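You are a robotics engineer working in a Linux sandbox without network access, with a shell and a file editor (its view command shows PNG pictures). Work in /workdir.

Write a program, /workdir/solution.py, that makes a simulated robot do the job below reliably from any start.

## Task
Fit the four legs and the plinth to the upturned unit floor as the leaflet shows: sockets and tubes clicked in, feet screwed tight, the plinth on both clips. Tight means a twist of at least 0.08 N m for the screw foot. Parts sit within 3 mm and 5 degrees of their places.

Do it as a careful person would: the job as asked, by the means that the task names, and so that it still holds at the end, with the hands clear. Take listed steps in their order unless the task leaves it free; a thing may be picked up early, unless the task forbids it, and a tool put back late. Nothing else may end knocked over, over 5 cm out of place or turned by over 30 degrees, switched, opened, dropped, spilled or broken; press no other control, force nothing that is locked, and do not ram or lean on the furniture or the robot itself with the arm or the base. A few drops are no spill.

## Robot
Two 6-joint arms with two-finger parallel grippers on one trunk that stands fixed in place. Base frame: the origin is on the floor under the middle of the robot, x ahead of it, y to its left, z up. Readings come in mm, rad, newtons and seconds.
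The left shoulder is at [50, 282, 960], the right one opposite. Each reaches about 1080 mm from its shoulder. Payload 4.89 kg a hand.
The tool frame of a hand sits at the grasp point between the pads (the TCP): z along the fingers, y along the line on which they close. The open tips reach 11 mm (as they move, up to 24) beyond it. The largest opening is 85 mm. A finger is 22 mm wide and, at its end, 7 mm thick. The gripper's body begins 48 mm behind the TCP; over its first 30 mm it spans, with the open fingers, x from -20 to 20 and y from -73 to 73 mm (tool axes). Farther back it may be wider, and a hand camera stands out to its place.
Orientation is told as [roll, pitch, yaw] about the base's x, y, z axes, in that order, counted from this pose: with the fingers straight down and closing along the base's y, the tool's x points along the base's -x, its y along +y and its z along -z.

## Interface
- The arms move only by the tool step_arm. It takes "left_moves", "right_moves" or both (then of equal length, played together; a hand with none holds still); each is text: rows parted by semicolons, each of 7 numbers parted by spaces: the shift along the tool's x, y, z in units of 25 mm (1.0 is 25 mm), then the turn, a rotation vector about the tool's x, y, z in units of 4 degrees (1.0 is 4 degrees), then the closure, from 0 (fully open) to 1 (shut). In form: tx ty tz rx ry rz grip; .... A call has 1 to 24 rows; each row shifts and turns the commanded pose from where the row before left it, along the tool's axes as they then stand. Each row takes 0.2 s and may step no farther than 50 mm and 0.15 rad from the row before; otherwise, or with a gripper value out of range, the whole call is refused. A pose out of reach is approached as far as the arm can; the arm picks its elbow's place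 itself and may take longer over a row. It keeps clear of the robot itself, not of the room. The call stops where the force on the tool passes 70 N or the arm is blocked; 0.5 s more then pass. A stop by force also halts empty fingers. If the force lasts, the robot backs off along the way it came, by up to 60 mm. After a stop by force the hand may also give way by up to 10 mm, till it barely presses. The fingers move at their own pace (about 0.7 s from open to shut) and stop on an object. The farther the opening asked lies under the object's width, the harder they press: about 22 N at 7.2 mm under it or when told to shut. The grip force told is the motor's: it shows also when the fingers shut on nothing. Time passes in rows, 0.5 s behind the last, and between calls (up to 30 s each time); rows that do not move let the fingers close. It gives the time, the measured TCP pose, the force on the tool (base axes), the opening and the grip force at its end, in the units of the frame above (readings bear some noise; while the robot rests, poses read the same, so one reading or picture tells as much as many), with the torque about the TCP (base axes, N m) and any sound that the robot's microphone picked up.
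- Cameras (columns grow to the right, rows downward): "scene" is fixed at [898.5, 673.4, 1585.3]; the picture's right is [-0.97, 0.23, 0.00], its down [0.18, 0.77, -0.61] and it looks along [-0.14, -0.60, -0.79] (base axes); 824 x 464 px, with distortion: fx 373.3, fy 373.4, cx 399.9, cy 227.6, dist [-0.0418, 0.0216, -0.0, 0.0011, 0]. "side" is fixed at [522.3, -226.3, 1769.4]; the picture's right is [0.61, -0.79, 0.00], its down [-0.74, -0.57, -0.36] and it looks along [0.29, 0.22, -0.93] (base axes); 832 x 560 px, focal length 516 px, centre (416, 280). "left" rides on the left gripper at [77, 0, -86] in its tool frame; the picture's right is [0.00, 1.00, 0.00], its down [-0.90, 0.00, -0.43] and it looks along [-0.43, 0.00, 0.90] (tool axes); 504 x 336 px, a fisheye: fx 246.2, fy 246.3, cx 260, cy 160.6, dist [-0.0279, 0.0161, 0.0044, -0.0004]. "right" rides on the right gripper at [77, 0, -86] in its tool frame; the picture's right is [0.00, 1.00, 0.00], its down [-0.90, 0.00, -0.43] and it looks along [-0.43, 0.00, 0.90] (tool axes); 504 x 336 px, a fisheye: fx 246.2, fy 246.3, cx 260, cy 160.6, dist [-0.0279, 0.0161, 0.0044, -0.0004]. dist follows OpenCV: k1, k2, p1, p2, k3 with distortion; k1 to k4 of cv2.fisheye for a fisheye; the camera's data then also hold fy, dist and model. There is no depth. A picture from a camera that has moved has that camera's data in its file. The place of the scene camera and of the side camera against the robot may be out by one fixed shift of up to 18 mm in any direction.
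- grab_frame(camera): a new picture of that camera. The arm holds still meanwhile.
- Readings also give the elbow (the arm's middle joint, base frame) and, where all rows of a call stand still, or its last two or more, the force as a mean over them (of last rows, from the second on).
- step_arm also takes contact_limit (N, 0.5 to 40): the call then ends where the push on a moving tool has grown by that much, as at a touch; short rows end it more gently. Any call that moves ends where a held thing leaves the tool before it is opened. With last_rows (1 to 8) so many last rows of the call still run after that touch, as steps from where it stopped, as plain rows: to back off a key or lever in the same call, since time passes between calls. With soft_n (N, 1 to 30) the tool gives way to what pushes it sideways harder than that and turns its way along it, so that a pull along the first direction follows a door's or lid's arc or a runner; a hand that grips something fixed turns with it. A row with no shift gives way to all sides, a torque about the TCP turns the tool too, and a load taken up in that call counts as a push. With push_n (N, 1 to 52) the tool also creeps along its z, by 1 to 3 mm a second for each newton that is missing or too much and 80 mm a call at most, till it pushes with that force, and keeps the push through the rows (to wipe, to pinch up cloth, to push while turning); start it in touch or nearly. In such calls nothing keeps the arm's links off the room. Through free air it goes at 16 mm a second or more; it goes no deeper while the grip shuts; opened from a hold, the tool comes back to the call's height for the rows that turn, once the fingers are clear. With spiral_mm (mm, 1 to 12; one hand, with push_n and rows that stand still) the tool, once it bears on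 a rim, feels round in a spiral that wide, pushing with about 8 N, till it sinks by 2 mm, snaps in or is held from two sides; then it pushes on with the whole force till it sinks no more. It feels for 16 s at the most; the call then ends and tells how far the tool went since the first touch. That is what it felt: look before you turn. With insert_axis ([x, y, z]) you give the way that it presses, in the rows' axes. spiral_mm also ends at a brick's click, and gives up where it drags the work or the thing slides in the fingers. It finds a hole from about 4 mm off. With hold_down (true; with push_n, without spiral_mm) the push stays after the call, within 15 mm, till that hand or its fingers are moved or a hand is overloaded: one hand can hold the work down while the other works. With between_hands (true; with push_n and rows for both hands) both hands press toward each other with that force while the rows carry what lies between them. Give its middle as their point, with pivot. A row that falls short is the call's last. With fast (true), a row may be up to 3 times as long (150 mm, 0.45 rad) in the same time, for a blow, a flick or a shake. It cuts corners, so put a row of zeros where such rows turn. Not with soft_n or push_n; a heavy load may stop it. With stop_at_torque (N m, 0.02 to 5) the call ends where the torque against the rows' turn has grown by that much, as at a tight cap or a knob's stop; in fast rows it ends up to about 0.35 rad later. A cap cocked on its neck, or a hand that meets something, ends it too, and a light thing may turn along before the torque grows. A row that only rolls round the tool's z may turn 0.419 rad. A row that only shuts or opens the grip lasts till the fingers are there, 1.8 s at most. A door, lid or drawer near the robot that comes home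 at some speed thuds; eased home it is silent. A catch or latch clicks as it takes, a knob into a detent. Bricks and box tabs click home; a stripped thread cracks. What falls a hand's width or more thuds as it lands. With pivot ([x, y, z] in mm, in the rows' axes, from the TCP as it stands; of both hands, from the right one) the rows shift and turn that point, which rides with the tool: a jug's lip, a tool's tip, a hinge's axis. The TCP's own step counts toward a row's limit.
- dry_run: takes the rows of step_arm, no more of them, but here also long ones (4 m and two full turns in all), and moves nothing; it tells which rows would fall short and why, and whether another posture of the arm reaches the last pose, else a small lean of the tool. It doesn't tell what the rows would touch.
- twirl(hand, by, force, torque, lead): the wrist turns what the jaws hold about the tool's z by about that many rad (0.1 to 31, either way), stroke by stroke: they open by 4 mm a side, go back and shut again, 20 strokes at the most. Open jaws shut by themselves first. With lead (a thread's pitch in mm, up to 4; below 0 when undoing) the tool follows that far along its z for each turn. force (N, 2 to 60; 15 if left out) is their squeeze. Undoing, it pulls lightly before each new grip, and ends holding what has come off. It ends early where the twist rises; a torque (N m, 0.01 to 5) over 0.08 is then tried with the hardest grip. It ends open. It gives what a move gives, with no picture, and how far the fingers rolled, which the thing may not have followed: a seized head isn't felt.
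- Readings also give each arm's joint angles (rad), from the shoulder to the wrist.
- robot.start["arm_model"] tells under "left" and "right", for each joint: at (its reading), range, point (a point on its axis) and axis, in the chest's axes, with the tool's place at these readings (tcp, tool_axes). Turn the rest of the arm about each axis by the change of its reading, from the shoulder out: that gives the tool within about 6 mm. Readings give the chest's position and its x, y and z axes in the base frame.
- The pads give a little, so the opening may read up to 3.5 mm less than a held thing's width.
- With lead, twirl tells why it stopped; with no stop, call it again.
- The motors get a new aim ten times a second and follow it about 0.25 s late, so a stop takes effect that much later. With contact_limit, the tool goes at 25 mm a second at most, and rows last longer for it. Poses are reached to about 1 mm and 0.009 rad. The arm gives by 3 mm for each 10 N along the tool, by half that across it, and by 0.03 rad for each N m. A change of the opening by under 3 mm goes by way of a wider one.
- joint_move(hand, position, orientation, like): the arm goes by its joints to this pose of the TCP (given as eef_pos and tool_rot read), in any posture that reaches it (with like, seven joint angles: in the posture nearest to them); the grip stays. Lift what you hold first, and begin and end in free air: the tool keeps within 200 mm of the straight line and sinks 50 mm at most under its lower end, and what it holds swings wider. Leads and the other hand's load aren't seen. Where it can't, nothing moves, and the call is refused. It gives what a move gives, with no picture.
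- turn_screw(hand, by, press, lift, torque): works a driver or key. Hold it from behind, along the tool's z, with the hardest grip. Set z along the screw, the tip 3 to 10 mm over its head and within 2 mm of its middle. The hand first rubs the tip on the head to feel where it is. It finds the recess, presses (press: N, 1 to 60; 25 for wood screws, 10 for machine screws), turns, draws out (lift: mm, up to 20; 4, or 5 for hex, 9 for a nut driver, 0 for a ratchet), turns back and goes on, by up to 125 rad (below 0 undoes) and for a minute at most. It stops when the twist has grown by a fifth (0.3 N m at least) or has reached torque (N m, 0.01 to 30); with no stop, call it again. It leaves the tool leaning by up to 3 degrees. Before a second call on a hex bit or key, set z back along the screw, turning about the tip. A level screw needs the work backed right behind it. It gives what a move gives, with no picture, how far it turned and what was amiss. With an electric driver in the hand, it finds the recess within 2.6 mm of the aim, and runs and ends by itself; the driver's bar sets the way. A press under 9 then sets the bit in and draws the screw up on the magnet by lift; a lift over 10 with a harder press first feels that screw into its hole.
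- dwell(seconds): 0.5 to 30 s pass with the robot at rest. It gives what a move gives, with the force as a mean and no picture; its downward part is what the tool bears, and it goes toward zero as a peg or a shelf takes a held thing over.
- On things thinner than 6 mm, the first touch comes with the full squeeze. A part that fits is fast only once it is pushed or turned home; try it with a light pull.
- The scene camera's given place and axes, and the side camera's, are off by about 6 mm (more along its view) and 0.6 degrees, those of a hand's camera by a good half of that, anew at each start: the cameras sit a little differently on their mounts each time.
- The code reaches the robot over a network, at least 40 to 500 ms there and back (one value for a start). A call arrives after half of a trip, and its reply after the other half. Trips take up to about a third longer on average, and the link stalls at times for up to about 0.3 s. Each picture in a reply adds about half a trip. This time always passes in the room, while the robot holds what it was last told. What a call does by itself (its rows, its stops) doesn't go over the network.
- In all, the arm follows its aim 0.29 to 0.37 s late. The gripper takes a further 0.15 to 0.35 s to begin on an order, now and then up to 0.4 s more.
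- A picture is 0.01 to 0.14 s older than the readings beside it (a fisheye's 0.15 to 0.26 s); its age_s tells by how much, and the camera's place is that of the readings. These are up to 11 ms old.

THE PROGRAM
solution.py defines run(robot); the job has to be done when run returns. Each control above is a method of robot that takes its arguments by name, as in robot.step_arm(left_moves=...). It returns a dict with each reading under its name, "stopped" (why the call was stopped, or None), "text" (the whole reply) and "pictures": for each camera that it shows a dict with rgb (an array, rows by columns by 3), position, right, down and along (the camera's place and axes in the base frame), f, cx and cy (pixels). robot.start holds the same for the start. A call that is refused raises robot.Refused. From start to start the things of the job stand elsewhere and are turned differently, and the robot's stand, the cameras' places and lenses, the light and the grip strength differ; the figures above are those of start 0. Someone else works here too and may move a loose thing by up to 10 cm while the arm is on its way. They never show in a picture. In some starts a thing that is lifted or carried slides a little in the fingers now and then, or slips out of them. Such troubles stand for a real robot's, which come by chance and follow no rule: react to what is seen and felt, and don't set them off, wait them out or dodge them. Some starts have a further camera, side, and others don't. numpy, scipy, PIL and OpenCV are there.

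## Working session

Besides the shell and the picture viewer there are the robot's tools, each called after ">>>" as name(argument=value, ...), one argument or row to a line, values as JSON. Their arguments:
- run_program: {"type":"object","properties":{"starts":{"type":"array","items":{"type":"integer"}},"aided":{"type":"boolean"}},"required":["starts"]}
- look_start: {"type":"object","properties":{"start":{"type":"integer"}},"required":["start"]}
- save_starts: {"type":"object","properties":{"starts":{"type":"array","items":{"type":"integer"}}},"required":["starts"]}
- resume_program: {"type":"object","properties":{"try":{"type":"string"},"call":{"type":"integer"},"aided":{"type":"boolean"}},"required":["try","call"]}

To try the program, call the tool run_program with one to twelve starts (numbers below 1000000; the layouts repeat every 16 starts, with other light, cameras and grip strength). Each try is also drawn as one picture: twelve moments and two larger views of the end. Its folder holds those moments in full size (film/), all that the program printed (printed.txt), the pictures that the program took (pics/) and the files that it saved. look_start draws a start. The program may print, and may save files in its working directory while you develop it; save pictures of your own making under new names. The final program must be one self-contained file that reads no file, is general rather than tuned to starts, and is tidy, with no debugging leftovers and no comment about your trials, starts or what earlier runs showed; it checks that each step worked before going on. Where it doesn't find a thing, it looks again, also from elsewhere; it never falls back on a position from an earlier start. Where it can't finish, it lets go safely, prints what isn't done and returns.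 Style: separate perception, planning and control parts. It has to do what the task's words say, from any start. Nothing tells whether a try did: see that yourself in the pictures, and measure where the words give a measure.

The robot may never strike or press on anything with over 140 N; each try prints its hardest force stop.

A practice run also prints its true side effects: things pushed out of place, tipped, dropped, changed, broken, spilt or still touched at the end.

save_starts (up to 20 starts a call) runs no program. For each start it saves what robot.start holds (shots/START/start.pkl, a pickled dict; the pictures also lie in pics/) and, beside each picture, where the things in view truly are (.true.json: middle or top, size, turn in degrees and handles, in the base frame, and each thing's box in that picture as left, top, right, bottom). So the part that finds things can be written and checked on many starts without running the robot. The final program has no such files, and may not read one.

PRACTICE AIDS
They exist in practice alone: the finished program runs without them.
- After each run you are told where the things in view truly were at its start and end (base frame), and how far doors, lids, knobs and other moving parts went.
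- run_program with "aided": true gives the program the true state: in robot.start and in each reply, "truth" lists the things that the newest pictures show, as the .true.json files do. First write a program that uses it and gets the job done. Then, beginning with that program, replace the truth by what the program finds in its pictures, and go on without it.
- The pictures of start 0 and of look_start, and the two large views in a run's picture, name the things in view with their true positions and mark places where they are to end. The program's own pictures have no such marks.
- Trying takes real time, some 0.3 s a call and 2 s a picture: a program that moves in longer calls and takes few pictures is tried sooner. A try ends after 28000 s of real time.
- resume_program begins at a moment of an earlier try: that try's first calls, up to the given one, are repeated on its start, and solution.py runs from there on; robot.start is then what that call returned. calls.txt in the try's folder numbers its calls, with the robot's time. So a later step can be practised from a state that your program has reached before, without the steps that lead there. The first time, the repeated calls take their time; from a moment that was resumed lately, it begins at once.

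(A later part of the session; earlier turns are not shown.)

```bash
cd /workdir; sed -n 300,600p dev/src/60_job.py; cat dev/hooks.py dev/ck.py dev/x4.py
```

```text
    def clear_way(self, parts):
        """Moves a part that cannot be fitted from where it lies, or one that is in its way."""
        plan = plan_way_clear(self.hands, parts, self.world)
        if plan is None:
            self.look_again(parts[0].middle)
            raise Failure(f"a {parts[0].shape.name} is out of reach")
        part, grasp, pose = plan
        self.take(part, grasp)
        self.lift(grasp.hand)
        self.set_down(grasp.hand, pose)

    def draw_panel_near(self):
        """Slides the panel a little by a socket, where the arm could not reach the plinth's seat otherwise."""
        world = self.world
        plan = plan_drag(self.hands, world) if world.stock(PLINTH) else None
        self.drags_left = self.drags_left - 1 if plan else 0
        if plan:
            leg, grasp, offset = plan
            hand = grasp.hand
            self.reach_for(world.fitted[SOCKET, leg], grasp)
            world.fit(SOCKET, leg, world.seat(SOCKET, leg))
            start = hand.place
            hand.feel(frame(origin=offset) @ start, 20, 4)
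            way = (hand.place - start)[:3, 3] * (1, 1, 0)
            world.move_panel(dragged(world.panel.pose, leg, [way / 10] * 10)[-1] @ inverse(world.panel.pose))
            hand.grip(grasp.opening)
            hand.rise(60)
            views = self.look_at(world.panel.pose[:3, 3], 3, height=310)
            if not seek_panel(views, world):
                raise Failure("the panel is not to be seen where it was")

    # ---- the feet

    def grip_foot(self, strokes, yaw, level):
        hand = strokes.hand
        hand.grip(WIDTH[FOOT] + ROOMS[0])
        hand.follow(strokes.arc(strokes.yaw, yaw, (level, level)))
        hand.arrive(strokes.at(yaw, level), 0.8)
        hand.close_on(FOOT, WIDTH[FOOT])

    def take_foot(self, strokes, level):
        """Comes down round a foot and grips it, first crosswise, which sets the leg upright."""
        hand, crosswise = strokes.hand, strokes.first - 85 * DEG
        hand.set_opening(WIDTH[FOOT] + ROOMS[0])
        self.travel(hand, strokes.at(crosswise, level + 32))
        if hand.feel(strokes.at(crosswise, level)):
            raise Failure("the fingers met something on their way to a foot")
        self.grip_foot(strokes, crosswise, level)
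        self.grip_foot(strokes, strokes.first, level)

    def turn_foot(self, strokes, most, level=0.0):
        """Turns the gripped foot clockwise by an angle or to the stroke's end, following its thread; returns how far."""
        if strokes.yaw - strokes.last < min(most, 20 * DEG):
            self.grip_foot(strokes, strokes.first, level)
        start = strokes.yaw
        angle = min(most, start - strokes.last)
        levels = level - 0.3, max(level - PITCH * angle / (2 * np.pi), 0) - 0.3
        strokes.hand.follow(strokes.arc(start, start - angle, levels, np.clip(angle / 8, 0.02, 0.2)))
        return angle

    def leave_foot(self, strokes):
        strokes.hand.grip(WIDTH[FOOT] + ROOMS[0])
        strokes.hand.rise(40, 20)

    def tighten(self, leg):
        """Screws a foot down till the wrist feels the twist asked for at the end of three turns running."""
        world = self.world
        strokes, twists, turns = plan_strokes(self.hands, leg, world), [0.0], 0.0
        level = float(np.clip(world.fitted[FOOT, leg].pose[2, 3] - strokes.seat[2, 3], 0, THREAD))
        self.take_foot(strokes, level)
        while level > 1.5 or min(twists[-3:]) < TIGHT:
            if turns > THREAD / PITCH + 2:
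                raise Failure("a foot turns without coming tight")
            turned = self.turn_foot(strokes, 20 * DEG if twists[-1] >= TIGHT else 90 * DEG, level) / (2 * np.pi)
            twists.append(strokes.hand.read("moment")[2])
            turns, level = turns + turned, max(level - PITCH * turned, 0)
            world.fit(FOOT, leg, raised(world.seat(FOOT, leg), level))
        self.leave_foot(strokes)
        self.check_foot(leg, strokes.hand)
        self.tight.add(leg)

    def check_foot(self, leg, hand):
        """Looks whether a foot has gone all the way down."""
        world = self.world
        foot = find_on_leg(FOOT, leg, self.look_at(world.fitted[FOOT, leg].middle, 3, [hand]), world)
        if foot is None:
            raise Failure("a foot is not to be seen on its leg")
        level = (foot.pose - world.seated(FOOT, leg))[2, 3]
        world.fit(FOOT, leg, raised(world.seat(FOOT, leg), level if level > 2.2 else 0))
        if level > 2.2:
            raise Failure("a foot is not all the way down")

    def clip_angle(self, leg, hand):
        """How far clockwise a leg has to turn for its clip to face outward; a little below zero if it is past."""
        world, clip = self.world, self.world.fitted[CLIP, leg]
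        views = self.look_at(carry(clip.pose, np.array([[0, 40, 24.0]]))[0], 3, [hand], 215)
        clip.pose, agreement = find_tongue(clip, views, world.things([clip]))
        if agreement < 0.4:
            raise Failure("a clip is not to be seen on its leg")
        return (heading(inverse(world.panel.pose) @ clip.pose) + FACING) % (2 * np.pi) - FACING

    def face_clip(self, leg):
        """Turns a whole leg on by its tight foot, which takes the clip along, toward where the tongue points outward."""
        strokes, clip = plan_strokes(self.hands, leg, self.world), self.world.fitted[CLIP, leg]
        angle = self.clip_angle(leg, strokes.hand)
        if angle < FACING:
            return self.faced.add(leg)
        angle -= 0.5 * DEG if angle < 20 * DEG else 10 * DEG
        clip.pose = clip.pose @ turn(Z, -angle)
        self.take_foot(strokes, 0)
        while angle > 0.5 * DEG:
            angle -= self.turn_foot(strokes, angle)
        self.leave_foot(strokes)

    # ---- the plinth

    def tip_out(self, hand):
        """Takes a plinth in a skewed pinch out of its stand, and draws it in till it hangs upright."""
        grasp = hand.grasp
        path = plan_tip_out(grasp)
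        grasp.tool, grasp.skew, grasp.room = skewed(grasp.tool, -grasp.skew), 0.0, ROOMS[0]
        if hand.follow(path, contact_limit=35):
            raise Failure("the plinth jams in its stand")
        self.lift(hand)
        upright = hand.pulled_in(raised(grasp.source, 65) @ grasp.tool, 15)
        hand.follow(through([hand.place] + swing(hand, hand.place, upright), 10))

    def bring_plinth(self, hand):
        """Takes the held plinth in front of the legs, where the other hand's camera checks how it hangs."""
        world, grasp, other = self.world, hand.grasp, self.other(hand)
        if apart(hand.load.pose, world.panel.pose @ PLINTH_READY) > 30:
            run_in = plan_run_in(grasp, world)
            self.travel(hand, run_in[0])
            if hand.follow(through(run_in, 20), contact_limit=6):
                raise Failure("the plinth met something on its way to the legs")
        hand.arrive(world.panel.pose @ PLINTH_READY @ grasp.tool)
        views = self.look_at(carry(world.panel.pose, np.array([[0, 100, 70.0]]))[0], 3, [other])
        self.active = hand
        if not follow_panel(views, world, other.partner):
            raise Failure("the panel is not where it was")
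        pose = follow_plinth(hand.load, views, world.things() + hand.bulk(hand.place), hand.place)
        if pose is None:
            raise Failure("the plinth is not to be seen in the hand")
        grasp.tool = inverse(pose) @ hand.place
        hand.arrive(world.panel.pose @ PLINTH_READY @ grasp.tool, 0.8)

    def hang_plinth(self, hand):
        """Lays the plinth against the tongues and lowers its pockets over them."""
        world = self.world

        def at(out, height):
            return world.panel.pose @ shift(0, out, height) @ PLINTH_SEAT @ hand.grasp.tool

        def offset():
            return (inverse(world.seated(PLINTH, None)) @ hand.load.pose)[:3, 3]

        hand.feel(at(-3, PLINTH_READY[2, 3]), 2.0, 1.0)
        out = float(np.clip(offset()[1] + 0.3, -2, 1))
        hand.feel(at(out, 4), 6.0, 2.5)
        if offset()[2] > 6:
            hand.press(6, 3)
        hand.feel(at(offset()[1], -3), 4.0, 1.2)
        if offset()[2] > 3:
            raise Failure("the plinth did not go down onto the clips")
        world.fit(PLINTH, None, PLINTH_SEAT)
        self.let_go(hand)

    def fit_plinth(self):
        if self.carrier is None:
            plinth = self.world.stock(PLINTH)[0]
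            grasp = plan_plinth(self.hands, plinth, self.world)
            if grasp is None:
                self.look_again(plinth.middle)
                raise Failure("the plinth is out of reach")
            self.take(plinth, grasp)
            (self.tip_out if grasp.skew else self.lift)(grasp.hand)
        self.carrier.grasp.tries += 1
        self.bring_plinth(self.carrier)
        self.hang_plinth(self.carrier)

    def inspect(self):
        """A last look at the whole; what isn't in its place is taken up again."""
        world = self.world
        views, plinth = self.check_panel(), world.fitted[PLINTH, None]
        pose = follow_plinth(plinth, views, world.things([plinth]))
        if pose is not None and apart(pose @ shift(*PLINTH.middle), shift(*plinth.middle)) < 4:
            self.inspected = True
            return
        del world.fitted[PLINTH, None]
        world.loose += [] if pose is None else [Thing(PLINTH, pose, views)]
        raise Failure("the plinth is not in its place")

    # ---- the whole job

    def open_steps(self):
        """The steps that are still to do, in the leaflet's order: (what it is, the shape it takes, how it is done)."""
        world = self.world
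        if world is None or world.work_area is None:
            yield "find the panel and the parts", None, self.survey
            return
        for shape in SEAT_LEVEL:
            legs = [leg for kind, leg in PLACES if kind is shape]
            for leg in sorted(legs, key=lambda leg: -round((world.first_place @ world.seat(shape, leg))[0, 3])):
                if (shape, leg) not in world.fitted:
                    yield f"fit the {shape.name} of leg {leg + 1}", shape, partial(self.fit_part, shape, leg)
                if shape is FOOT and leg not in self.tight:
                    yield f"tighten the foot of leg {leg + 1}", None, partial(self.tighten, leg)
                if shape is FOOT and leg in FRONT_LEGS and leg not in self.faced:
                    yield f"turn the clip of leg {leg + 1} outward", None, partial(self.face_clip, leg)
            if shape is SOCKET and self.drags_left:
                yield "bring the panel within reach", None, self.draw_panel_near
        if (PLINTH, None) not in world.fitted:
            yield "hang the plinth on its clips", PLINTH, self.fit_plinth
        if not self.inspected:
            yield "check the finished work", None, self.inspect

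    def do(self, shape, action):
        """One try at a step, once the hands and the stock are ready for it."""
        hand = self.carrier
        self.note_partners()
        if hand and (hand.grasp.shape is not shape or hand.grasp.tries >= 3):
            self.set_down(hand)
        elif shape and not hand and not self.world.stock(shape):
            self.check_panel()
            self.search()
        else:
            action()

    def get_clear(self):
        """Opens the fingers unless they hold a loose part, and takes them up and away from the work."""
        hand = self.carrier or self.active
        self.link.play({hand: []}, rest=3)
        if hand.grasp and not hand.holds(hand.grasp.width):
            hand.grasp = None
        if hand.grasp and hand.grasp.shape is PLINTH:
            hand.rise(max(self.world.table + 50 - hand.load.pose[2, 3], 0), 5, contact_limit=20)
            return
        if not hand.grasp:
            hand.grip(min(hand.opening + 16, FULL_OPENING))
        hand.rise(max(self.world.table + 230 - hand.place[2, 3], 0), contact_limit=20)

    def recover(self):
        """Finds out how things stand after a setback."""
        world, place = self.world, (self.carrier or self.active).place
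        if world is None or world.work_area is None:
            return
        world.tried.append(place)
        self.get_clear()
        if self.carrier and self.carrier.grasp.shape is PLINTH:
            return
        if world.panel.distance(place[None, :3, 3] * (1, 1, 0) + world.table * Z)[0] < 60:
            self.check_panel()
        self.look_again(place[:3, 3])
        if not self.carrier and any(self.missing(shape) > 0 for shape in STOCK):
            self.check_panel()
        if not self.carrier and any(self.missing(shape) > 0 for shape in STOCK):
            self.search()

    def attempt(self, action, *arguments):
        """Does something; tells of a failure and returns whether there was none."""
        try:
            action(*arguments)
        except Failure as trouble:
            print(f"Setback: {trouble}")
            return False
        return True

    def assemble(self):
        tries = {}
        while step := next(self.open_steps(), None):
            name, shape, action = step
            tries[name] = tries.get(name, 0) + 1
            if tries[name] > MOST_TRIES:
                break
            if not self.attempt(self.do, shape, action):
                any(self.attempt(self.recover) for _ in range(3))

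    def stand_down(self):
        if self.carrier and not self.attempt(self.set_down, self.carrier):
            self.attempt(self.get_clear)
        for hand in (self.active, self.other(self.active)):
            if self.world and not hand.grasp:
                self.attempt(self.park, hand)


def run(robot):
    fitter = Fitter(robot)
    fitter.assemble()
    fitter.stand_down()
    left = [name for name, _, _ in fitter.open_steps()]
    print("Not done: " + "; ".join(left) if left else "Done: the four legs and the plinth are fitted.")


# ---------------- dev hooks
import pickle as _pk, time as _tm, traceback as _tb
np.set_printoptions(precision=2, suppress=True, linewidth=200)
_log = open('log.txt', 'w'); _S = {'truth': {}, 'calls': 0, 't': 0}
def note(*a):
    print(f"[{_S['calls']} t{_S['t']:.0f}]", *a, file=_log, flush=True)
class _Spy:
    def __init__(s, r): s.r = r; s.Refused = r.Refused; s.start = r.start
    def __getattr__(s, n):
        f = getattr(s.r, n)
        def g(**k):
            out = f(**k); _S['calls'] += 1; _S['t'] = out.get('t', _S['t'])
            if out.get('truth') and n == 'grab_frame': _S['truth'] = out['truth']
            if out.get('stopped') or out.get('heard') or 'out of reach' in out.get('text', ''):
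                note('  !', str(out.get('stopped'))[:90], '|', out.get('heard'), '| REACH' * ('out of reach' in out['text']))
            return out
        return g
def _err(part):
    c = carry(part.pose, np.array([[0, 7, 15.] if part.shape is CLIP else [0, -4, 70.]]))[0] if part.shape in (CLIP, PLINTH) else part.middle
    ts = [t for t in _S['truth'] if t['name'].split()[-1] == part.shape.name]
    if not ts: return f'{part.shape.name} at {c.round()} T{slant(part.pose)/DEG:.0f}'
    t = min(ts, key=lambda t: length(c - t['centre']))
    y = f" dyaw{wrap(heading(part.pose) - t['yaw'] * DEG) / DEG:.1f}" if part.shape in (CLIP, PANEL, PLINTH) else ''
    return f"{part.shape.name} {c.round()} err{(c - t['centre']).round(1)} T{slant(part.pose)/DEG:.0f}/{t['tilt']}{y}"
def _wrap(owner, name, after=None, before=None):
    f = owner[name] if isinstance(owner, dict) else getattr(owner, name)
    def g(*a, **k):
        if before: before(*a, **k)
        out = f(*a, **k)
        if after: after(out, *a, **k)
        return out
    if isinstance(owner, dict): owner[name] = g
    else: setattr(owner, name, g)
G = globals()
_wrap(Scout, 'survey', lambda o, s: note('survey', _err(s.world.panel), len(s.world.loose), [_err(p) for p in s.world.loose if p.merit < .55]))
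_wrap(Fitter, 'reach_for', before=lambda s, p, g: note('PICK', p.shape.name, p.middle.round(), f'T{slant(p.pose)/DEG:.0f}', g.hand.name, 'lean', round(np.arcsin(-g.tool[2, 0]) / DEG), 'cost', round(g.cost, 1), 'open', g.opening))
_wrap(G, 'follow_part', lambda o, p, v, w: note('  see', o, _err(p)))
_wrap(G, 'follow_panel', lambda o, v, w, *a: note('  panel', o, _err(w.panel)))
_wrap(G, 'follow_held', lambda o, p, t, *a: note('  held', _err(p), '->', _err(Thing(p.shape, o)).split('err')[-1]))
_wrap(Hand, 'press', lambda o, h, *a: note('  press', h.place[:3, 3].round(1), h.read('wrist_force'), h.opening))
_wrap(Scout, 'look_again', lambda o, s, p: note('  again', p.round(), [s.missing(k) for k in STOCK], [_err(q) for q in s.world.loose if length(q.middle - p) < 250 and (slant(q.pose) > .1 or q.merit < .6)]))
_wrap(Scout, 'search', lambda o, s: note('  search', [s.missing(k) for k in STOCK], [_err(q) for q in s.world.loose if slant(q.pose) > .1]))
_wrap(Scout, 'check_panel', lambda o, s: note('  checked', _err(s.world.panel), ' '.join(k.name[0] + str(l) for k, l in s.world.fitted)))
_wrap(G, 'find_on_leg', lambda o, k, l, *a: note('   onleg', k.name, l, o and (round(o.merit, 2), _err(o))))
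_wrap(G, 'follow_plinth', lambda o, p, *a: note('  plinth', _err(p), '->', o is not None and _err(Thing(PLINTH, o))))
_wrap(G, 'plan_drag', lambda o, *a: o and note('DRAG', o[0], o[2]))
_wrap(G, 'seek_panel', lambda o, v, w: note('  seek', o, _err(w.panel), apart(w.panel.pose, w.first_place), heading(inverse(w.first_place) @ w.panel.pose) / DEG))
_wrap(Fitter, 'set_down', before=lambda s, h, p=None: note('SETDOWN', h.grasp.shape.name, p is not None and p[:3, 3].round()))
_wrap(Hand, 'feel', lambda o, h, p, l=6, *a: l < 5 and note('  feel', l, o, (h.place - p)[:3, 3], h.read('wrist_force')))
def _ck(s, *a):
    if s.world is None or s.world.work_area is None or s.carrier: return
    save_state(f"ck{_S['calls']}.pkl", s.world, [h.camera for h in s.hands], {k: getattr(s, k) for k in ('tight', 'faced', 'drags_left', 'sweeps')} | {'active': s.active.name, 'closure': [h.closure for h in s.hands]})
_wrap(Fitter, 'do', before=lambda s, *a: (_ck(s), note('STEP', next(s.open_steps())[0])))
def _end(o, s):
    T = {(t['name'], tuple(t['centre'])): t for c in ('scene', 'side') if c in s.link.robot.start['pictures'] for t in s.link.robot.grab_frame(camera=c).get('truth') or []}
    P = [t for t in T.values() if t['name'][-5:] == 'panel']
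    if not P: return
    P = shift(*P[0]['centre']) @ turn(Z, P[0]['yaw'] * DEG) @ shift(0, 0, 9); out = []
    for t in T.values():
        k = t['name'].split()[-1]; c = carry(inverse(P), np.array([t['centre']], float))[0]
        if k in ('socket', 'tube', 'foot', 'clip'):
            c[:2] -= min(PANEL.holes, key=lambda h: length(c[:2] - h)); c -= {'socket': (0, 0, 9), 'tube': (0, 0, 67.5), 'foot': (0, 0, 130), 'clip': (0, 7, 45)}[k]
        elif k == 'plinth': c -= (0, 113, 70)
        else: continue
        out.append(f"{k[0]}{c.round(1)}T{t['tilt']}" + (f"y{wrap(t['yaw'] * DEG - heading(P)) / DEG:.0f}" if k in ('clip', 'plinth') else ''))
    note('FINAL', ' '.join(sorted(out)))
_wrap(Fitter, 'stand_down', _end)
RESUME = None
_init = Fitter.__init__
def _resume(s, robot):
    _init(s, robot)
    if RESUME and robot.start['t'] > 1:
        s.world, extra = load_state(RESUME, [h.camera for h in s.hands]); _S['calls'] = int(RESUME.split('ck')[-1][:-4])
        s.active = s.hands[extra.pop('active') == 'right']
        for h, c in zip(s.hands, extra.pop('closure')): h.closure = c
        vars(s).update(extra)
Fitter.__init__ = _resume
def _clips(o, s, *a):
    _S['truth'] = s.hands[0].link.robot.grab_frame(camera='scene').get('truth') or []
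    note('  true', [(t['name'][-4:], t['centre'], t['yaw'], t['tilt']) for t in _S['truth'] if t['name'][-4:] in ('clip', 'foot', 'anel') and t['centre'][2] > 760])
_TW = []
_wrap(Fitter, 'turn_foot', lambda o, s, st, *a: _TW.append(f"{o / DEG:.0f}:{st.hand.read('moment')[2] * 100:.0f}"))
_wrap(Fitter, 'leave_foot', lambda o, s, st: (note('  turns', st.hand.name, round(st.lean / DEG), *_TW), _TW.clear()))
_wrap(Fitter, 'clip_angle', lambda o, s, leg, h: note('  clip', round(o / DEG, 1), _err(s.world.fitted[CLIP, leg])))
_run, _print = run, print
def print(*a, **k):
    if not k: note('SAYS', *a)
    _print(*a, **k)
def run(robot):
    try: _run(_Spy(robot))
    except Exception: note('CRASH', _tb.format_exc())
    note('END')

import pickle as _pk, copy as _cp
_SH = {k.name: k for k in (SOCKET, TUBE, FOOT, CLIP, PANEL, PLINTH, HOLDER, HAND)}
def _pack(t): return t and (t.shape.name if t.shape.name in _SH else (t.shape.solids[0].low, t.shape.solids[0].high), t.pose.copy())
def _unpack(p): return p and Thing(_SH[p[0]] if isinstance(p[0], str) else Shape('board', 'white', (Box(*p[0]),)), p[1])
def save_state(path, w, cams, extra):
    d = {k: v for k, v in vars(w).items() if k not in ('panel', 'holder', 'loose', 'fitted', 'boards', 'views')}
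    _pk.dump((_pack(w.panel), _pack(w.holder), [_pack(t) for t in w.loose], [_pack(t) for t in w.boards],
              {(s.name, l): _pack(t) for (s, l), t in w.fitted.items()}, d, [(c.correction, c.white) for c in cams], extra), open(path, 'wb'))
def load_state(path, cams):
    p, h, l, b, f, d, cs, extra = _pk.load(open(path, 'rb'))
    w = World(_unpack(p)); vars(w).update(d); w.holder = _unpack(h); w.loose = [_unpack(t) for t in l]; w.boards = [_unpack(t) for t in b]
    w.fitted = {(_SH[s], k): _unpack(t) for (s, k), t in f.items()}
    for c, (a, b) in zip(cams, cs): c.correction, c.white = a, b
    return w, extra

def run(robot):
  try:
    robot=_Spy(robot); f=Fitter(robot); f.survey(); f.note_partners(); w=f.world
    def T(tag):
        t=[t for t in robot.grab_frame(camera='scene')['truth'] if t['name'][-6:]=='plinth']; h=f.active
        note(tag,[(q['centre'],q['yaw'],q['tilt']) for q in t],h.place[:3,3].round(),h.opening,h.read('grip_force'),h.read('wrist_force'),h.read('moment'), h.grasp and carry(h.load.pose,np.array([[0,-4,70.]])).round(),round(slant(h.load.pose)/DEG))
    p=w.stock(PLINTH)[0]; g=plan_plinth(f.hands,p,w); h=g.hand
    f.take(p,g); T('taken')
    _wrap(Hand,'follow',lambda o,*a,**k: T(f'follow {o}'))
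    f.tip_out(h); h.look()
    h.follow([],rest=24)
    f.travel(h,raised(p.pose,110)@shift(0,-200,0)@g.tool)
    o=f.other(h); Hand.follow=_hf; views=f.look_at(h.load.middle,3,[o]); pose=follow_plinth(h.load,views,w.things()+h.bulk(h.place),h.place); note(inverse(h.load.pose)@pose)
  except Exception: note(_tb.format_exc())
_hf=Hand.follow
```

```bash
cd /workdir; cat dev/t4.py | head -40; cat dev/mock.py | head -120; ls runs | tail -5; ls shots/9 shots/9/pics
```

```text
exec(open('/workdir/dev/lib.py').read())
import os
def world_of(s):
    f=f'/tmp/world{s}.pkl'
    if not os.path.exists(f):
        views,T,st,p,a=calibrated(s); w=World(p); w.table_outline=find_table(views,w.table)
        w.loose+=find_plinth(views,w.table); w.boards=find_boards(views,w)
        w.loose+=find_parts((SOCKET,TUBE,FOOT),views,w,BENCH); w.loose+=find_parts((CLIP,),views,w,BENCH); w.holder=find_holder(views,w)
        pickle.dump((p.pose,w.table_outline,w.loose[0].pose,[(b.shape.solids[0].low,b.shape.solids[0].high,b.pose) for b in w.boards],[(t.shape.name,t.pose) for t in w.loose[1:]],w.holder.pose,st),open(f,'wb'))
    p,o,pl,b,l,h,st=pickle.load(open(f,'rb'))
    w=World(Thing(PANEL,p)); w.table_outline=o; w.boards=[Thing(Shape('board','white',(Box(a,c),)),q) for a,c,q in b]
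    w.loose=[Thing({k.name:k for k in STOCK}[n],q) for n,q in l]+[Thing(PLINTH,pl)]; w.holder=Thing(HOLDER,h)
    w.work_area=ConvexHull([t.middle[:2] for t in w.loose if t.shape is not PLINTH]).equations
    arms=[Arm(n,st) for n in ('left','right')]
    for a,b in zip(arms,arms[::-1]): a.place=a.parking; a.partner=b.bulk(b.parking)
    return w,arms
def lean_of(g): return round(np.arcsin(-g.tool[2,0])/DEG)
if __name__=='__main__':
  for s in [int(a) for a in sys.argv[1:]] or STARTS:
    w,arms=world_of(s); out=[]; t0=time.time()
    for shape in (SOCKET,TUBE,CLIP,FOOT):
        for _ in range(3*(shape is TUBE)):
            d=plan_drag(arms,w)
            if d:
                P=dragged(w.panel.pose,d[0],[d[2]/10]*10)[-1]; w.move_panel(P@inverse(w.panel.pose)); c=inverse(w.first_place)@P
                out.append(f'DRAG{d[0]}{d[1].hand.name[0]}{d[2][:2].round()}->{length(c[:3,3]):.0f}mm,{heading(c)/DEG:.0f}deg')
            else: break
        legs=sorted(FRONT_LEGS if shape is CLIP else range(4),key=lambda l:-(w.panel.pose@w.seat(shape,l))[0,3])
        for leg in legs:
            for _ in range(4):
                r=plan_fitting(arms,w.stock(shape),leg,w)
                if r: break
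                q=plan_way_clear(arms,w.stock(shape),w)
                if not q: break
                out.append(f'RELAY {q[0].shape.name}{q[0].middle[:2].round()}->{q[2][:2,3].round()}'); q[0].pose=q[2]
            if r is None: out.append(f'NONE-{shape.name}{leg}'); w.loose.remove(w.stock(shape)[0])
            else:
                p,g=r; w.loose.remove(p); m=w.panel.pose@plan_mount(g,leg,w)@g.tool
                a=g.hand; st=a.pulled_in(raised(p.pose@g.tool,50)); en=a.pulled_in(raised(m,ENTRY[shape]+30))
                try: path=plan_travel(a,st,en,g.spheres,w); hi=max(q[2,3] for q in path)
"""control-flow smoke test: ideal kinematics, perception stubbed, random failures"""
import sys,os
os.makedirs('/tmp/mock',exist_ok=True); os.chdir('/tmp/mock')
exec(open('/workdir/dev/t4.py').read().split("if __name__")[0])
S=int(sys.argv[1]); P=float(sys.argv[2]); rng=np.random.default_rng(int(sys.argv[3]) if len(sys.argv)>3 else 0)
log,T,st=pickle.load(open(f'/workdir/runs/010_start{S}/survey.pkl','rb'))
class Mock:
    class Refused(Exception): pass
    def __init__(s):
        s.start=dict(st,pictures={}); s.r=dict(st); s.n=0; s.pics={h:[p for g,p,w in log if g==h] for h in ('left','right')}; s.k={'left':0,'right':0}
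        s.pose={h:frame(Rotation.from_euler('xyz',st[h+'_tool_rot']).as_matrix(),st[h+'_eef_pos'])@TOOL_DOWN for h in s.pics}; s.t=0
    def step_arm(s,**k):
        s.r=dict(s.r,stopped=None,heard=None,text='')
        for h in s.pose:
            if h+'_moves' not in k: continue
            rows=np.array([[float(x) for x in r.split()] for r in k[h+'_moves'].split(';')]); assert len(rows)<=24; s.t+=.2*len(rows)+.7
            for r in rows:
                assert length(r[:3])<=2 and (length(r[3:6])*4*DEG<=.15 or length(r[3:5])<1e-2 and abs(r[5])*4*DEG<.419),r
                s.pose[h]=s.pose[h]@frame(Rotation.from_rotvec(r[3:6]*4*DEG).as_matrix(),r[:3]*25)
            w=85*(1-rows[-1,6]); s.r[h+'_width']=w+12*any(abs(w+12-x)<.1 for x in (46,37,56,16,58,42))
            if 'push_n' in k: s.r.update(stopped='sank',heard='snap' if rng.random()>3*P else None)
            s.r[h+'_moment']=[0,0,.14 if rng.random()<.7 else .03]
            s.r[h+'_eef_pos']=s.pose[h][:3,3]; s.r[h+'_tool_rot']=Rotation.from_matrix((s.pose[h]@TOOL_DOWN)[:3,:3]).as_euler('xyz')
            if F.hands[h=='right'].slack(s.pose[h])<-3: print('OUT OF REACH',h,s.pose[h][:3,3])
        if rng.random()<P/3 and F.world and F.world.work_area is not None: s.r['heard']='thud'
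        s.r['t']=s.t; return s.r
    def grab_frame(s,camera):
        s.k[camera]+=1; return {'pictures':{camera:s.pics[camera][(s.k[camera]-1)%len(s.pics[camera])]}}
exec(open('/workdir/dev/hooks.py').read())
_sv=Scout.survey
def survey(s):
    global follow_part,gone_parts,follow_panel,seek_panel,follow_held,follow_plinth,find_on_leg,find_tongue,share_in_view,find_parts
    _sv(s); print('survey',len(s.world.loose)); known=list(s.world.loose)
    follow_part=lambda *a: rng.random()>P; gone_parts=lambda *a: []; follow_panel=lambda *a: rng.random()>P; seek_panel=lambda *a: True
    follow_held=follow_plinth=lambda p,*a: p.pose; share_in_view=lambda *a: 0
    find_on_leg=lambda k,l,v,w: w.fitted.get((k,l)); find_tongue=lambda c,*a: (c.pose,1)
    la=Scout.look_again
    def again(s,p):
        keep=list(s.world.loose); la(s,p); s.world.loose=keep
    Scout.look_again=again; find_parts=lambda *a: []
Scout.survey=survey
_i=Fitter.__init__
def init(s,r): global F; F=s; _i(s,r)
Fitter.__init__=init
m=Mock(); t0=time.time(); run(m); print(f'sim {m.t:.0f}s cpu {time.time()-t0:.0f}s', _S['calls'])
020_start9
021_start9
022_start9
023_start25
023_start9
shots/9:
pics
start.pkl

shots/9/pics:
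000_left.json
000_left.png
000_left.true.json
000_right.json
000_right.png
000_right.true.json
000_scene.json
000_scene.png
000_scene.true.json
000_side.json
000_side.png
000_side.true.json
```

```bash
cd /workdir; cat dev/src/30_see.py | sed -n 1,340p
```

```text
# ======================================================================================
# Perception
# ======================================================================================

BENCH = ((120, 1220), (-700, 700))       # the x and y range within the arms' reach


class Camera:
    """What is learnt about a hand camera: how it really sits on its mount and what white looks like."""

    def __init__(self):
        self.correction = np.eye(4)
        self.white = np.full(3, 200.0)


class View:
    """One picture from a hand camera."""
    WIDEST = 62 * DEG

    def __init__(self, picture, camera, opening, screens=()):
        self.camera, self.rgb = camera, np.asarray(picture["rgb"])
        axes = np.column_stack([picture[name] for name in ("right", "down", "along")])
        self.nominal = frame(Rotation.from_matrix(axes).as_matrix(), picture["position"])
        self.focal = np.array([picture["f"], picture.get("fy", picture["f"])])
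        self.centre = np.array([picture["cx"], picture["cy"]])
        self.lens = np.append(np.asarray(picture["dist"])[::-1], 1.0)
        self.free = self._clear_of_hand(opening)
        for screen in screens:
            self._hide(carry(inverse(self.pose) @ screen.pose, screen.shape.rim), self.free)
        self.tones = {}

    @property
    def pose(self):
        return self.nominal @ self.camera.correction

    @property
    def eye(self):
        return self.pose[:3, 3]

    def _pixels(self, local):
        across = np.hypot(local[..., 0], local[..., 1]) + 1e-9
        angle = np.minimum(np.arctan2(across, local[..., 2]), 1.4)
        return self.centre + self.focal * local[..., :2] * (angle * np.polyval(self.lens, angle ** 2) / across)[..., None]

    def project(self, points):
        pose = self.pose
        return self._pixels((points - pose[:3, 3]) @ pose[:3, :3])

    def rays(self, pixels):
        flat = (pixels - self.centre) / self.focal
        bent = angle = length(flat)[..., None]
        for _ in range(6):
            angle = bent / np.polyval(self.lens, angle ** 2)
        return np.concatenate([unit(flat) * np.sin(angle), np.cos(angle)], -1) @ self.pose[:3, :3].T

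    def on_level(self, pixels, level):
        rays = self.rays(pixels)
        return self.eye + rays * ((level - self.eye[2]) / np.minimum(rays[..., 2:], -1e-3))

    def _clear_of_hand(self, opening):
        free = np.zeros(self.rgb.shape[:2], np.uint8)
        cv2.circle(free, tuple(self.centre.astype(int)), int(self.focal[0] * self.WIDEST), 1, -1)
        free[:2], free[-2:], free[:, :2], free[:, -2:] = 0, 0, 0, 0
        half, tip = opening / 2, finger_tip(opening)
        blocks = [Box((-21, -46, -85), (21, 46, -54))]
        for side in (-1, 1):
            for depth, inner, outer, back, front in ((13, half - 2, half + 9, tip - 40, tip + 2),
                                                     (15, half - 2, half + 17, tip - 52, tip - 34),
                                                     (15, half + 5, half + 32, -62, tip - 46),
                                                     (20, 0.6 * half, half + 10, -62, tip - 52),
                                                     (20, 0.4 * half, 76, -85, -58),
                                                     (20, half - 4, half + 24, -62, tip - 44)):
                blocks.append(Box((-depth, side * inner, back), (depth, side * outer, front)))
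        for block in blocks:
            self._hide(carry(inverse(CAMERA_ON_TOOL), box_edges(block, 4)[0]), free)
        return free

    def _hide(self, local, free):
        pixels = self._pixels(local[local[:, 2] > 0])
        if len(pixels):
            cv2.fillConvexPoly(free, cv2.convexHull(np.round(pixels).astype(np.int32)), 0)

    def tone(self, name):
        """A map that is high where the picture has the named colour, and NaN where the hand is."""
        if name not in self.tones:
            colours = cv2.GaussianBlur(self.rgb.astype(np.float32), (0, 0), 0.6) / self.camera.white
            self.tones[name] = np.where(self.free, TONES[name](*np.moveaxis(colours, -1, 0)), np.nan).astype(np.float32)
        return self.tones[name]

    def read(self, name, pixels):
        flat = pixels.reshape(-1, 2).astype(np.float32)
        grid = np.pad(flat, ((0, 512 - len(flat) % 512), (0, 0))).reshape(-1, 512, 2)
        values = cv2.remap(self.tone(name), grid, None, cv2.INTER_LINEAR, borderValue=np.nan)
        return values.ravel()[:len(flat)].reshape(pixels.shape[:-1])

    def sample(self, name, points, screens=()):
        """The tone at points; NaN where they are out of sight or behind one of the screens."""
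        values = self.read(name, self.project(points))
        for screen in screens:
            seen = np.isfinite(values)
            values[seen] = np.where(screen.entry(self.eye, points[seen] - self.eye) < 0.99, np.nan, values[seen])
        return values


TONES = {
    "r": lambda r, g, b: r,
    "g": lambda r, g, b: g,
    "b": lambda r, g, b: b,
    "white": lambda r, g, b: ((g + b) / 2) ** 1.5,
    "dark edge": lambda r, g, b: -r ** 1.5,
    "deep": lambda r, g, b: ramp(r + g + b, 1.0, 0.2),
    "deep edge": lambda r, g, b: -np.minimum(r + g + b, 1.3) / 2,
    "black": lambda r, g, b: ramp(r, 0.46, 0.32),
    "dark": lambda r, g, b: np.maximum(ramp(r, 0.30, 0.20), ramp(r, 0.72, 0.62) * ramp(abs(r - b), 0.13, 0.07)),
    "orange": lambda r, g, b: ramp((r - g) / (r + g + 0.1), 0.15, 0.26),
    "green": lambda r, g, b: ramp((g - np.maximum(r, b)) / (g + 0.1), 0.0, 0.12),
    "orange edge": lambda r, g, b: r - 1.35 * g,
    "green edge": lambda r, g, b: 2 * (g - r),
    "yellow": lambda r, g, b: 1.0 * ((g > 2.6 * b) & (g > 0.66 * r) & (g > 0.3)),
    "wood": lambda r, g, b: ramp((r - b) / (r + b + 0.1), 0.08, 0.16),
}


# ---- fitting a known shape to the edges in pictures

def outline(thing, eye, step):
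    """Points on a thing's outline as seen from eye, and the outward direction at each."""
    shape, local = thing.shape, carry(inverse(thing.pose), eye[None])[0]
    lines = [edge for solid in shape.solids for edge in solid.edges(local, step)]
    points, tangents = (np.vstack(column) for column in zip(*lines))
    normals = unit(np.cross(points - local, tangents))
    ahead, behind = (np.isfinite(shape.entry(local, points + side * normals - local)) for side in (0.2, -0.2))
    points, normals = points[ahead != behind], np.where(ahead[:, None], -normals, normals)[ahead != behind]
    if shape.holes:
        points, normals = points[points[:, 2] == 0], normals[points[:, 2] == 0]
    for hole in shape.holes:
        ring, tangents = circle(HOLE_RADIUS, 0, step / 4)
        near = ring @ (local - (*hole, 0)) > 0
        points = np.vstack([points, ring[near] + (*hole, 0)])
        normals = np.vstack([normals, unit(np.cross(tangents, ring + (*hole, 0) - local))[near]])
    return carry(thing.pose, points), normals @ thing.pose[:3, :3].T


@dataclass
class Edges:
    """Outline points, and how far outward of each (in pixels; NaN if nowhere) the picture has the edge."""
    points: np.ndarray
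    normals: np.ndarray
    scale: np.ndarray
    offset: np.ndarray


def find_edges(view, thing, others, span, tone):
    """Searches span mm to either side of the thing's outline for a fall in tone."""
    eye = view.eye
    distance = length(thing.middle - eye)
    points, normals = outline(thing, eye, round(max(1, distance / 100, thing.shape.size / 22)))
    outside = points + 2.5 * normals - eye
    clear = np.ones(len(points), bool)
    for other in others:
        bearing = length(unit(other.middle - eye) - unit(thing.middle - eye))
        if bearing < 1.3 * (thing.shape.size / distance + other.shape.size / length(other.middle - eye)):
            blends = other.shape.tone == thing.shape.tone != "white"
            clear &= other.entry(eye, outside) >= (np.inf if blends else 0.995)
    points, normals = points[clear], normals[clear]
    pixels = view.project(points)
    across = view.project(points + normals) - pixels
    along = unit(view.project(points + np.cross(normals, unit(points - eye))) - pixels)
    across -= along * np.sum(across * along, -1, keepdims=True)
    scale = length(across)
    widest = max(2.0, span * view.focal[0] / distance)
    steps = np.arange(-np.ceil(widest) - 1, np.ceil(widest) + 1.1, 0.5)
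    profile = view.read(tone, pixels[:, None] + steps[:, None] * unit(across)[:, None])
    fall, steps = profile[:, :-2] - profile[:, 2:], steps[1:-1]
    seen = np.isfinite(fall[:, abs(steps) <= 2]).all(1)
    fall = np.nan_to_num(fall[seen])
    peaks = (fall[:, 1:-1] >= fall[:, :-2]) & (fall[:, 1:-1] > fall[:, 2:]) & (fall[:, 1:-1] > 0.03)
    merit = peaks * np.sqrt(abs(fall[:, 1:-1])) * np.exp(-(steps[1:-1] / widest) ** 2)
    best, rows = merit.argmax(1) + 1, np.arange(len(fall))
    before, at, after = fall[rows, best - 1], fall[rows, best], fall[rows, best + 1]
    offset = steps[best] + 0.25 * (after - before) / np.maximum(2 * at - before - after, 1e-6)
    return Edges(points[seen], normals[seen], scale[seen], np.where(peaks.any(1), offset, np.nan))


def motion_slopes(edges, pivot):
    """Pixels that each edge moves per mm and per rad of a motion in the pivot frame's axes."""
    normals = edges.normals @ pivot[:3, :3]
    arms = (edges.points - pivot[:3, 3]) @ pivot[:3, :3]
    return edges.scale[:, None] * np.hstack([normals, np.cross(arms, normals)])


def motion(twist):
    return frame(Rotation.from_rotvec(twist[3:]).as_matrix(), twist[:3])


def solve_edges(slopes, offsets, spread, so_far):
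    """Robust least squares for a step, held near the first guess by the spread of each unknown."""
    found = np.isfinite(offsets)
    slopes, offsets = slopes[found] * spread, offsets[found]
    step, prior = np.zeros(len(spread)), so_far / np.maximum(spread, 1e-9)
    for _ in range(6 if len(offsets) else 0):
        errors = offsets - slopes @ step
        weights = 1 / (1 + (errors / max(0.3, 1.5 * np.median(abs(errors)))) ** 2) ** 2
        step = np.linalg.solve(slopes.T * weights @ slopes + np.eye(len(spread)), slopes.T * weights @ offsets - prior)
    return step * spread


def edge_tone(shape, span):
    """A wide search goes by the thing's colour, a narrow one by a map that keeps edges in their place."""
    return shape.tone + " edge" if span < 5 and shape.tone != "white" else shape.tone


def fit(things, views, others, spread, spans=(10, 6, 3, 2), pivot=None):
    """Moves things as one body onto their edges in the views; spread says how freely in the pivot frame.

    Returns the motion and the share of the outline in view that then lies on an edge.
    """
    pivot, spread = shift(*things[0].middle) if pivot is None else pivot, np.array(spread, float)
    twist, moved, agreement = np.zeros(6), np.eye(4), 0.0
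    for span in spans:
        placed = [Thing(shape, moved @ thing.pose) for thing in things for shape in (thing.shape, *thing.shape.marks)]
        edges = [find_edges(view, thing, others + [t for t in placed if t is not thing], span,
                            edge_tone(thing.shape, span)) for view in views for thing in placed]
        slopes = np.vstack([motion_slopes(each, pivot) for each in edges])
        offsets = np.concatenate([each.offset for each in edges])
        step = solve_edges(slopes, offsets, spread, twist)
        twist += step
        moved = pivot @ motion(twist) @ inverse(pivot)
        allowed = np.concatenate([np.maximum(1.0, each.scale) for each in edges])
        agreement = np.sum(abs(offsets - slopes @ step) < allowed) / max(len(offsets), 25)
    return moved, agreement


# ---- the panel and the cameras' own errors

def yellow_patches(view):
    """Convex outlines of the yellow patches that lie wholly in view."""
    inner = cv2.erode(view.free, np.ones((3, 3)))
    yellow = cv2.dilate(np.uint8(view.tone("yellow") > 0), np.ones((3, 3)))
    contours, _ = cv2.findContours(yellow, cv2.RETR_EXTERNAL, cv2.CHAIN_APPROX_NONE)
    return [cv2.convexHull(c)[:, 0].astype(float) for c in contours
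            if cv2.contourArea(c) > 120 and inner[c[:, 0, 1], c[:, 0, 0]].all()]


def nearest_point(eyes, rays):
    across = np.eye(3) - rays[:, :, None] * rays[:, None]
    return np.linalg.lstsq(across.sum(0), np.einsum("nij,nj->i", across, eyes), rcond=None)[0]


def find_panel(views):
    """The panel, roughly, from its yellow label; None if no two views agree on one."""
    patches = [(view, hull) for view in views for hull in yellow_patches(view)]
    eyes = np.array([view.eye for view, _ in patches])
    rays = np.array([view.rays(np.array(cv2.minAreaRect(hull.astype(np.float32))[0])) for view, hull in patches])
    best, most = None, 1
    for pair in map(list, itertools.combinations(range(len(patches)), 2)):
        if rays[pair[0]] @ rays[pair[1]] > np.cos(12 * DEG):
            continue
        point = nearest_point(eyes[pair], rays[pair])
        boxes = {}
        for index in np.flatnonzero(length(np.cross(point - eyes, rays)) < 14):
            view, hull = patches[index]
            box = cv2.minAreaRect(view.on_level(hull, point[2])[:, :2].astype(np.float32))
            if 0.6 < box[1][0] * box[1][1] / LABEL_AREA < 1.3 and 2 < max(box[1]) / min(box[1]) < 4:
                boxes[index] = (box[2] + 90 * (box[1][1] > box[1][0])) * DEG
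        if len(boxes) > most:
            best, most = boxes, len(boxes)
    if best is None:
        return None
    label = nearest_point(eyes[list(best)], rays[list(best)])
    yaw = np.angle(np.exp(2j * np.array(list(best.values()))).sum()) / 2
    poses = frame(origin=label) @ turn(Z, [yaw, yaw + np.pi]) @ shift(0, -LABEL_MIDDLE, 0)
    fits = [fit([Thing(PANEL, pose)], views, [], (30, 30, 30, 0, 0, 0.2), (20, 14, 10, 6, 4)) for pose in poses]
    side = int(fits[1][1] > fits[0][1])
    return Thing(PANEL, fits[side][0] @ poses[side])


def balance_white(views, panel):
    face = carry(panel.pose, lattice(np.linspace(-60, 60, 5), np.linspace(-100, 20, 5), [0]).reshape(-1, 3))
    for camera in {view.camera for view in views}:
        own = [view for view in views if view.camera is camera]
        camera.white = camera.white * [median([view.sample(channel, face) for view in own], 1) for channel in "rgb"]
        for view in own:
            view.tones.clear()


def calibrate(views, panel):
    """Fits the panel's place and both cameras' mounts to the panel's edges; returns the share that agrees."""
    cameras = list({view.camera: None for view in views})
    spread = np.concatenate([[30, 30, 30, 0, 0, 0.2]] + [[3, 3, 6, 0.006, 0.006, 0.006]] * len(cameras))
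    twist, first = np.zeros(len(spread)), panel.pose
    for camera in cameras:
        camera.correction = np.eye(4)
    for span in (12, 10, 6, 4, 3, 3, 3):
        slopes, offsets = [], []
        for view in views:
            edges = find_edges(view, panel, [], span, "white")
            block = np.zeros((len(edges.offset), 1 + len(cameras), 6))
            block[:, 0] = motion_slopes(edges, panel.pose)
            block[:, 1 + cameras.index(view.camera)] = -motion_slopes(edges, view.pose)
            slopes.append(block.reshape(-1, len(spread)))
            offsets.append(edges.offset)
        slopes, offsets = np.vstack(slopes), np.concatenate(offsets)
        twist += solve_edges(slopes, offsets, spread, twist)
        panel.pose = first @ motion(twist[:6])
        for camera, error in zip(cameras, twist[6:].reshape(-1, 6)):
            camera.correction = motion(error)
    return np.mean(abs(offsets) < 0.8)


# ---- things that stand or lie around

def consensus(views, tone, points, screens=()):
    """Mean tone at each point over the views that see it, played down where they are few."""
    total, count = np.zeros(points.shape[:-1]), np.zeros(points.shape[:-1])
    for view in views:
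        values = view.sample(tone, points, screens)
        total += np.nan_to_num(values)
        count += np.isfinite(values)
    return total / np.maximum(count, 3)


def best_views(views, thing, count):
    """The views that show the thing whole and largest."""
    rim = carry(thing.pose, thing.shape.rim[::7])
    merit = np.array([np.isfinite(view.sample("r", rim)).mean() ** 3 / length(view.eye - thing.middle)
                      for view in views])
    return [views[index] for index in np.argsort(-merit)[:count] if merit[index] > 0.1 * merit.max()]


def bench_grid(level, step, window):
    (x0, x1), (y0, y1) = window
    return lattice(np.arange(x0, x1, step), np.arange(y0, y1, step), np.atleast_1d(level))


def find_table(views, level):
    """The wooden top round the work, as the lines (a, b, c) of its convex outline."""
    points = bench_grid(level, 10, BENCH)[:, :, 0]
```

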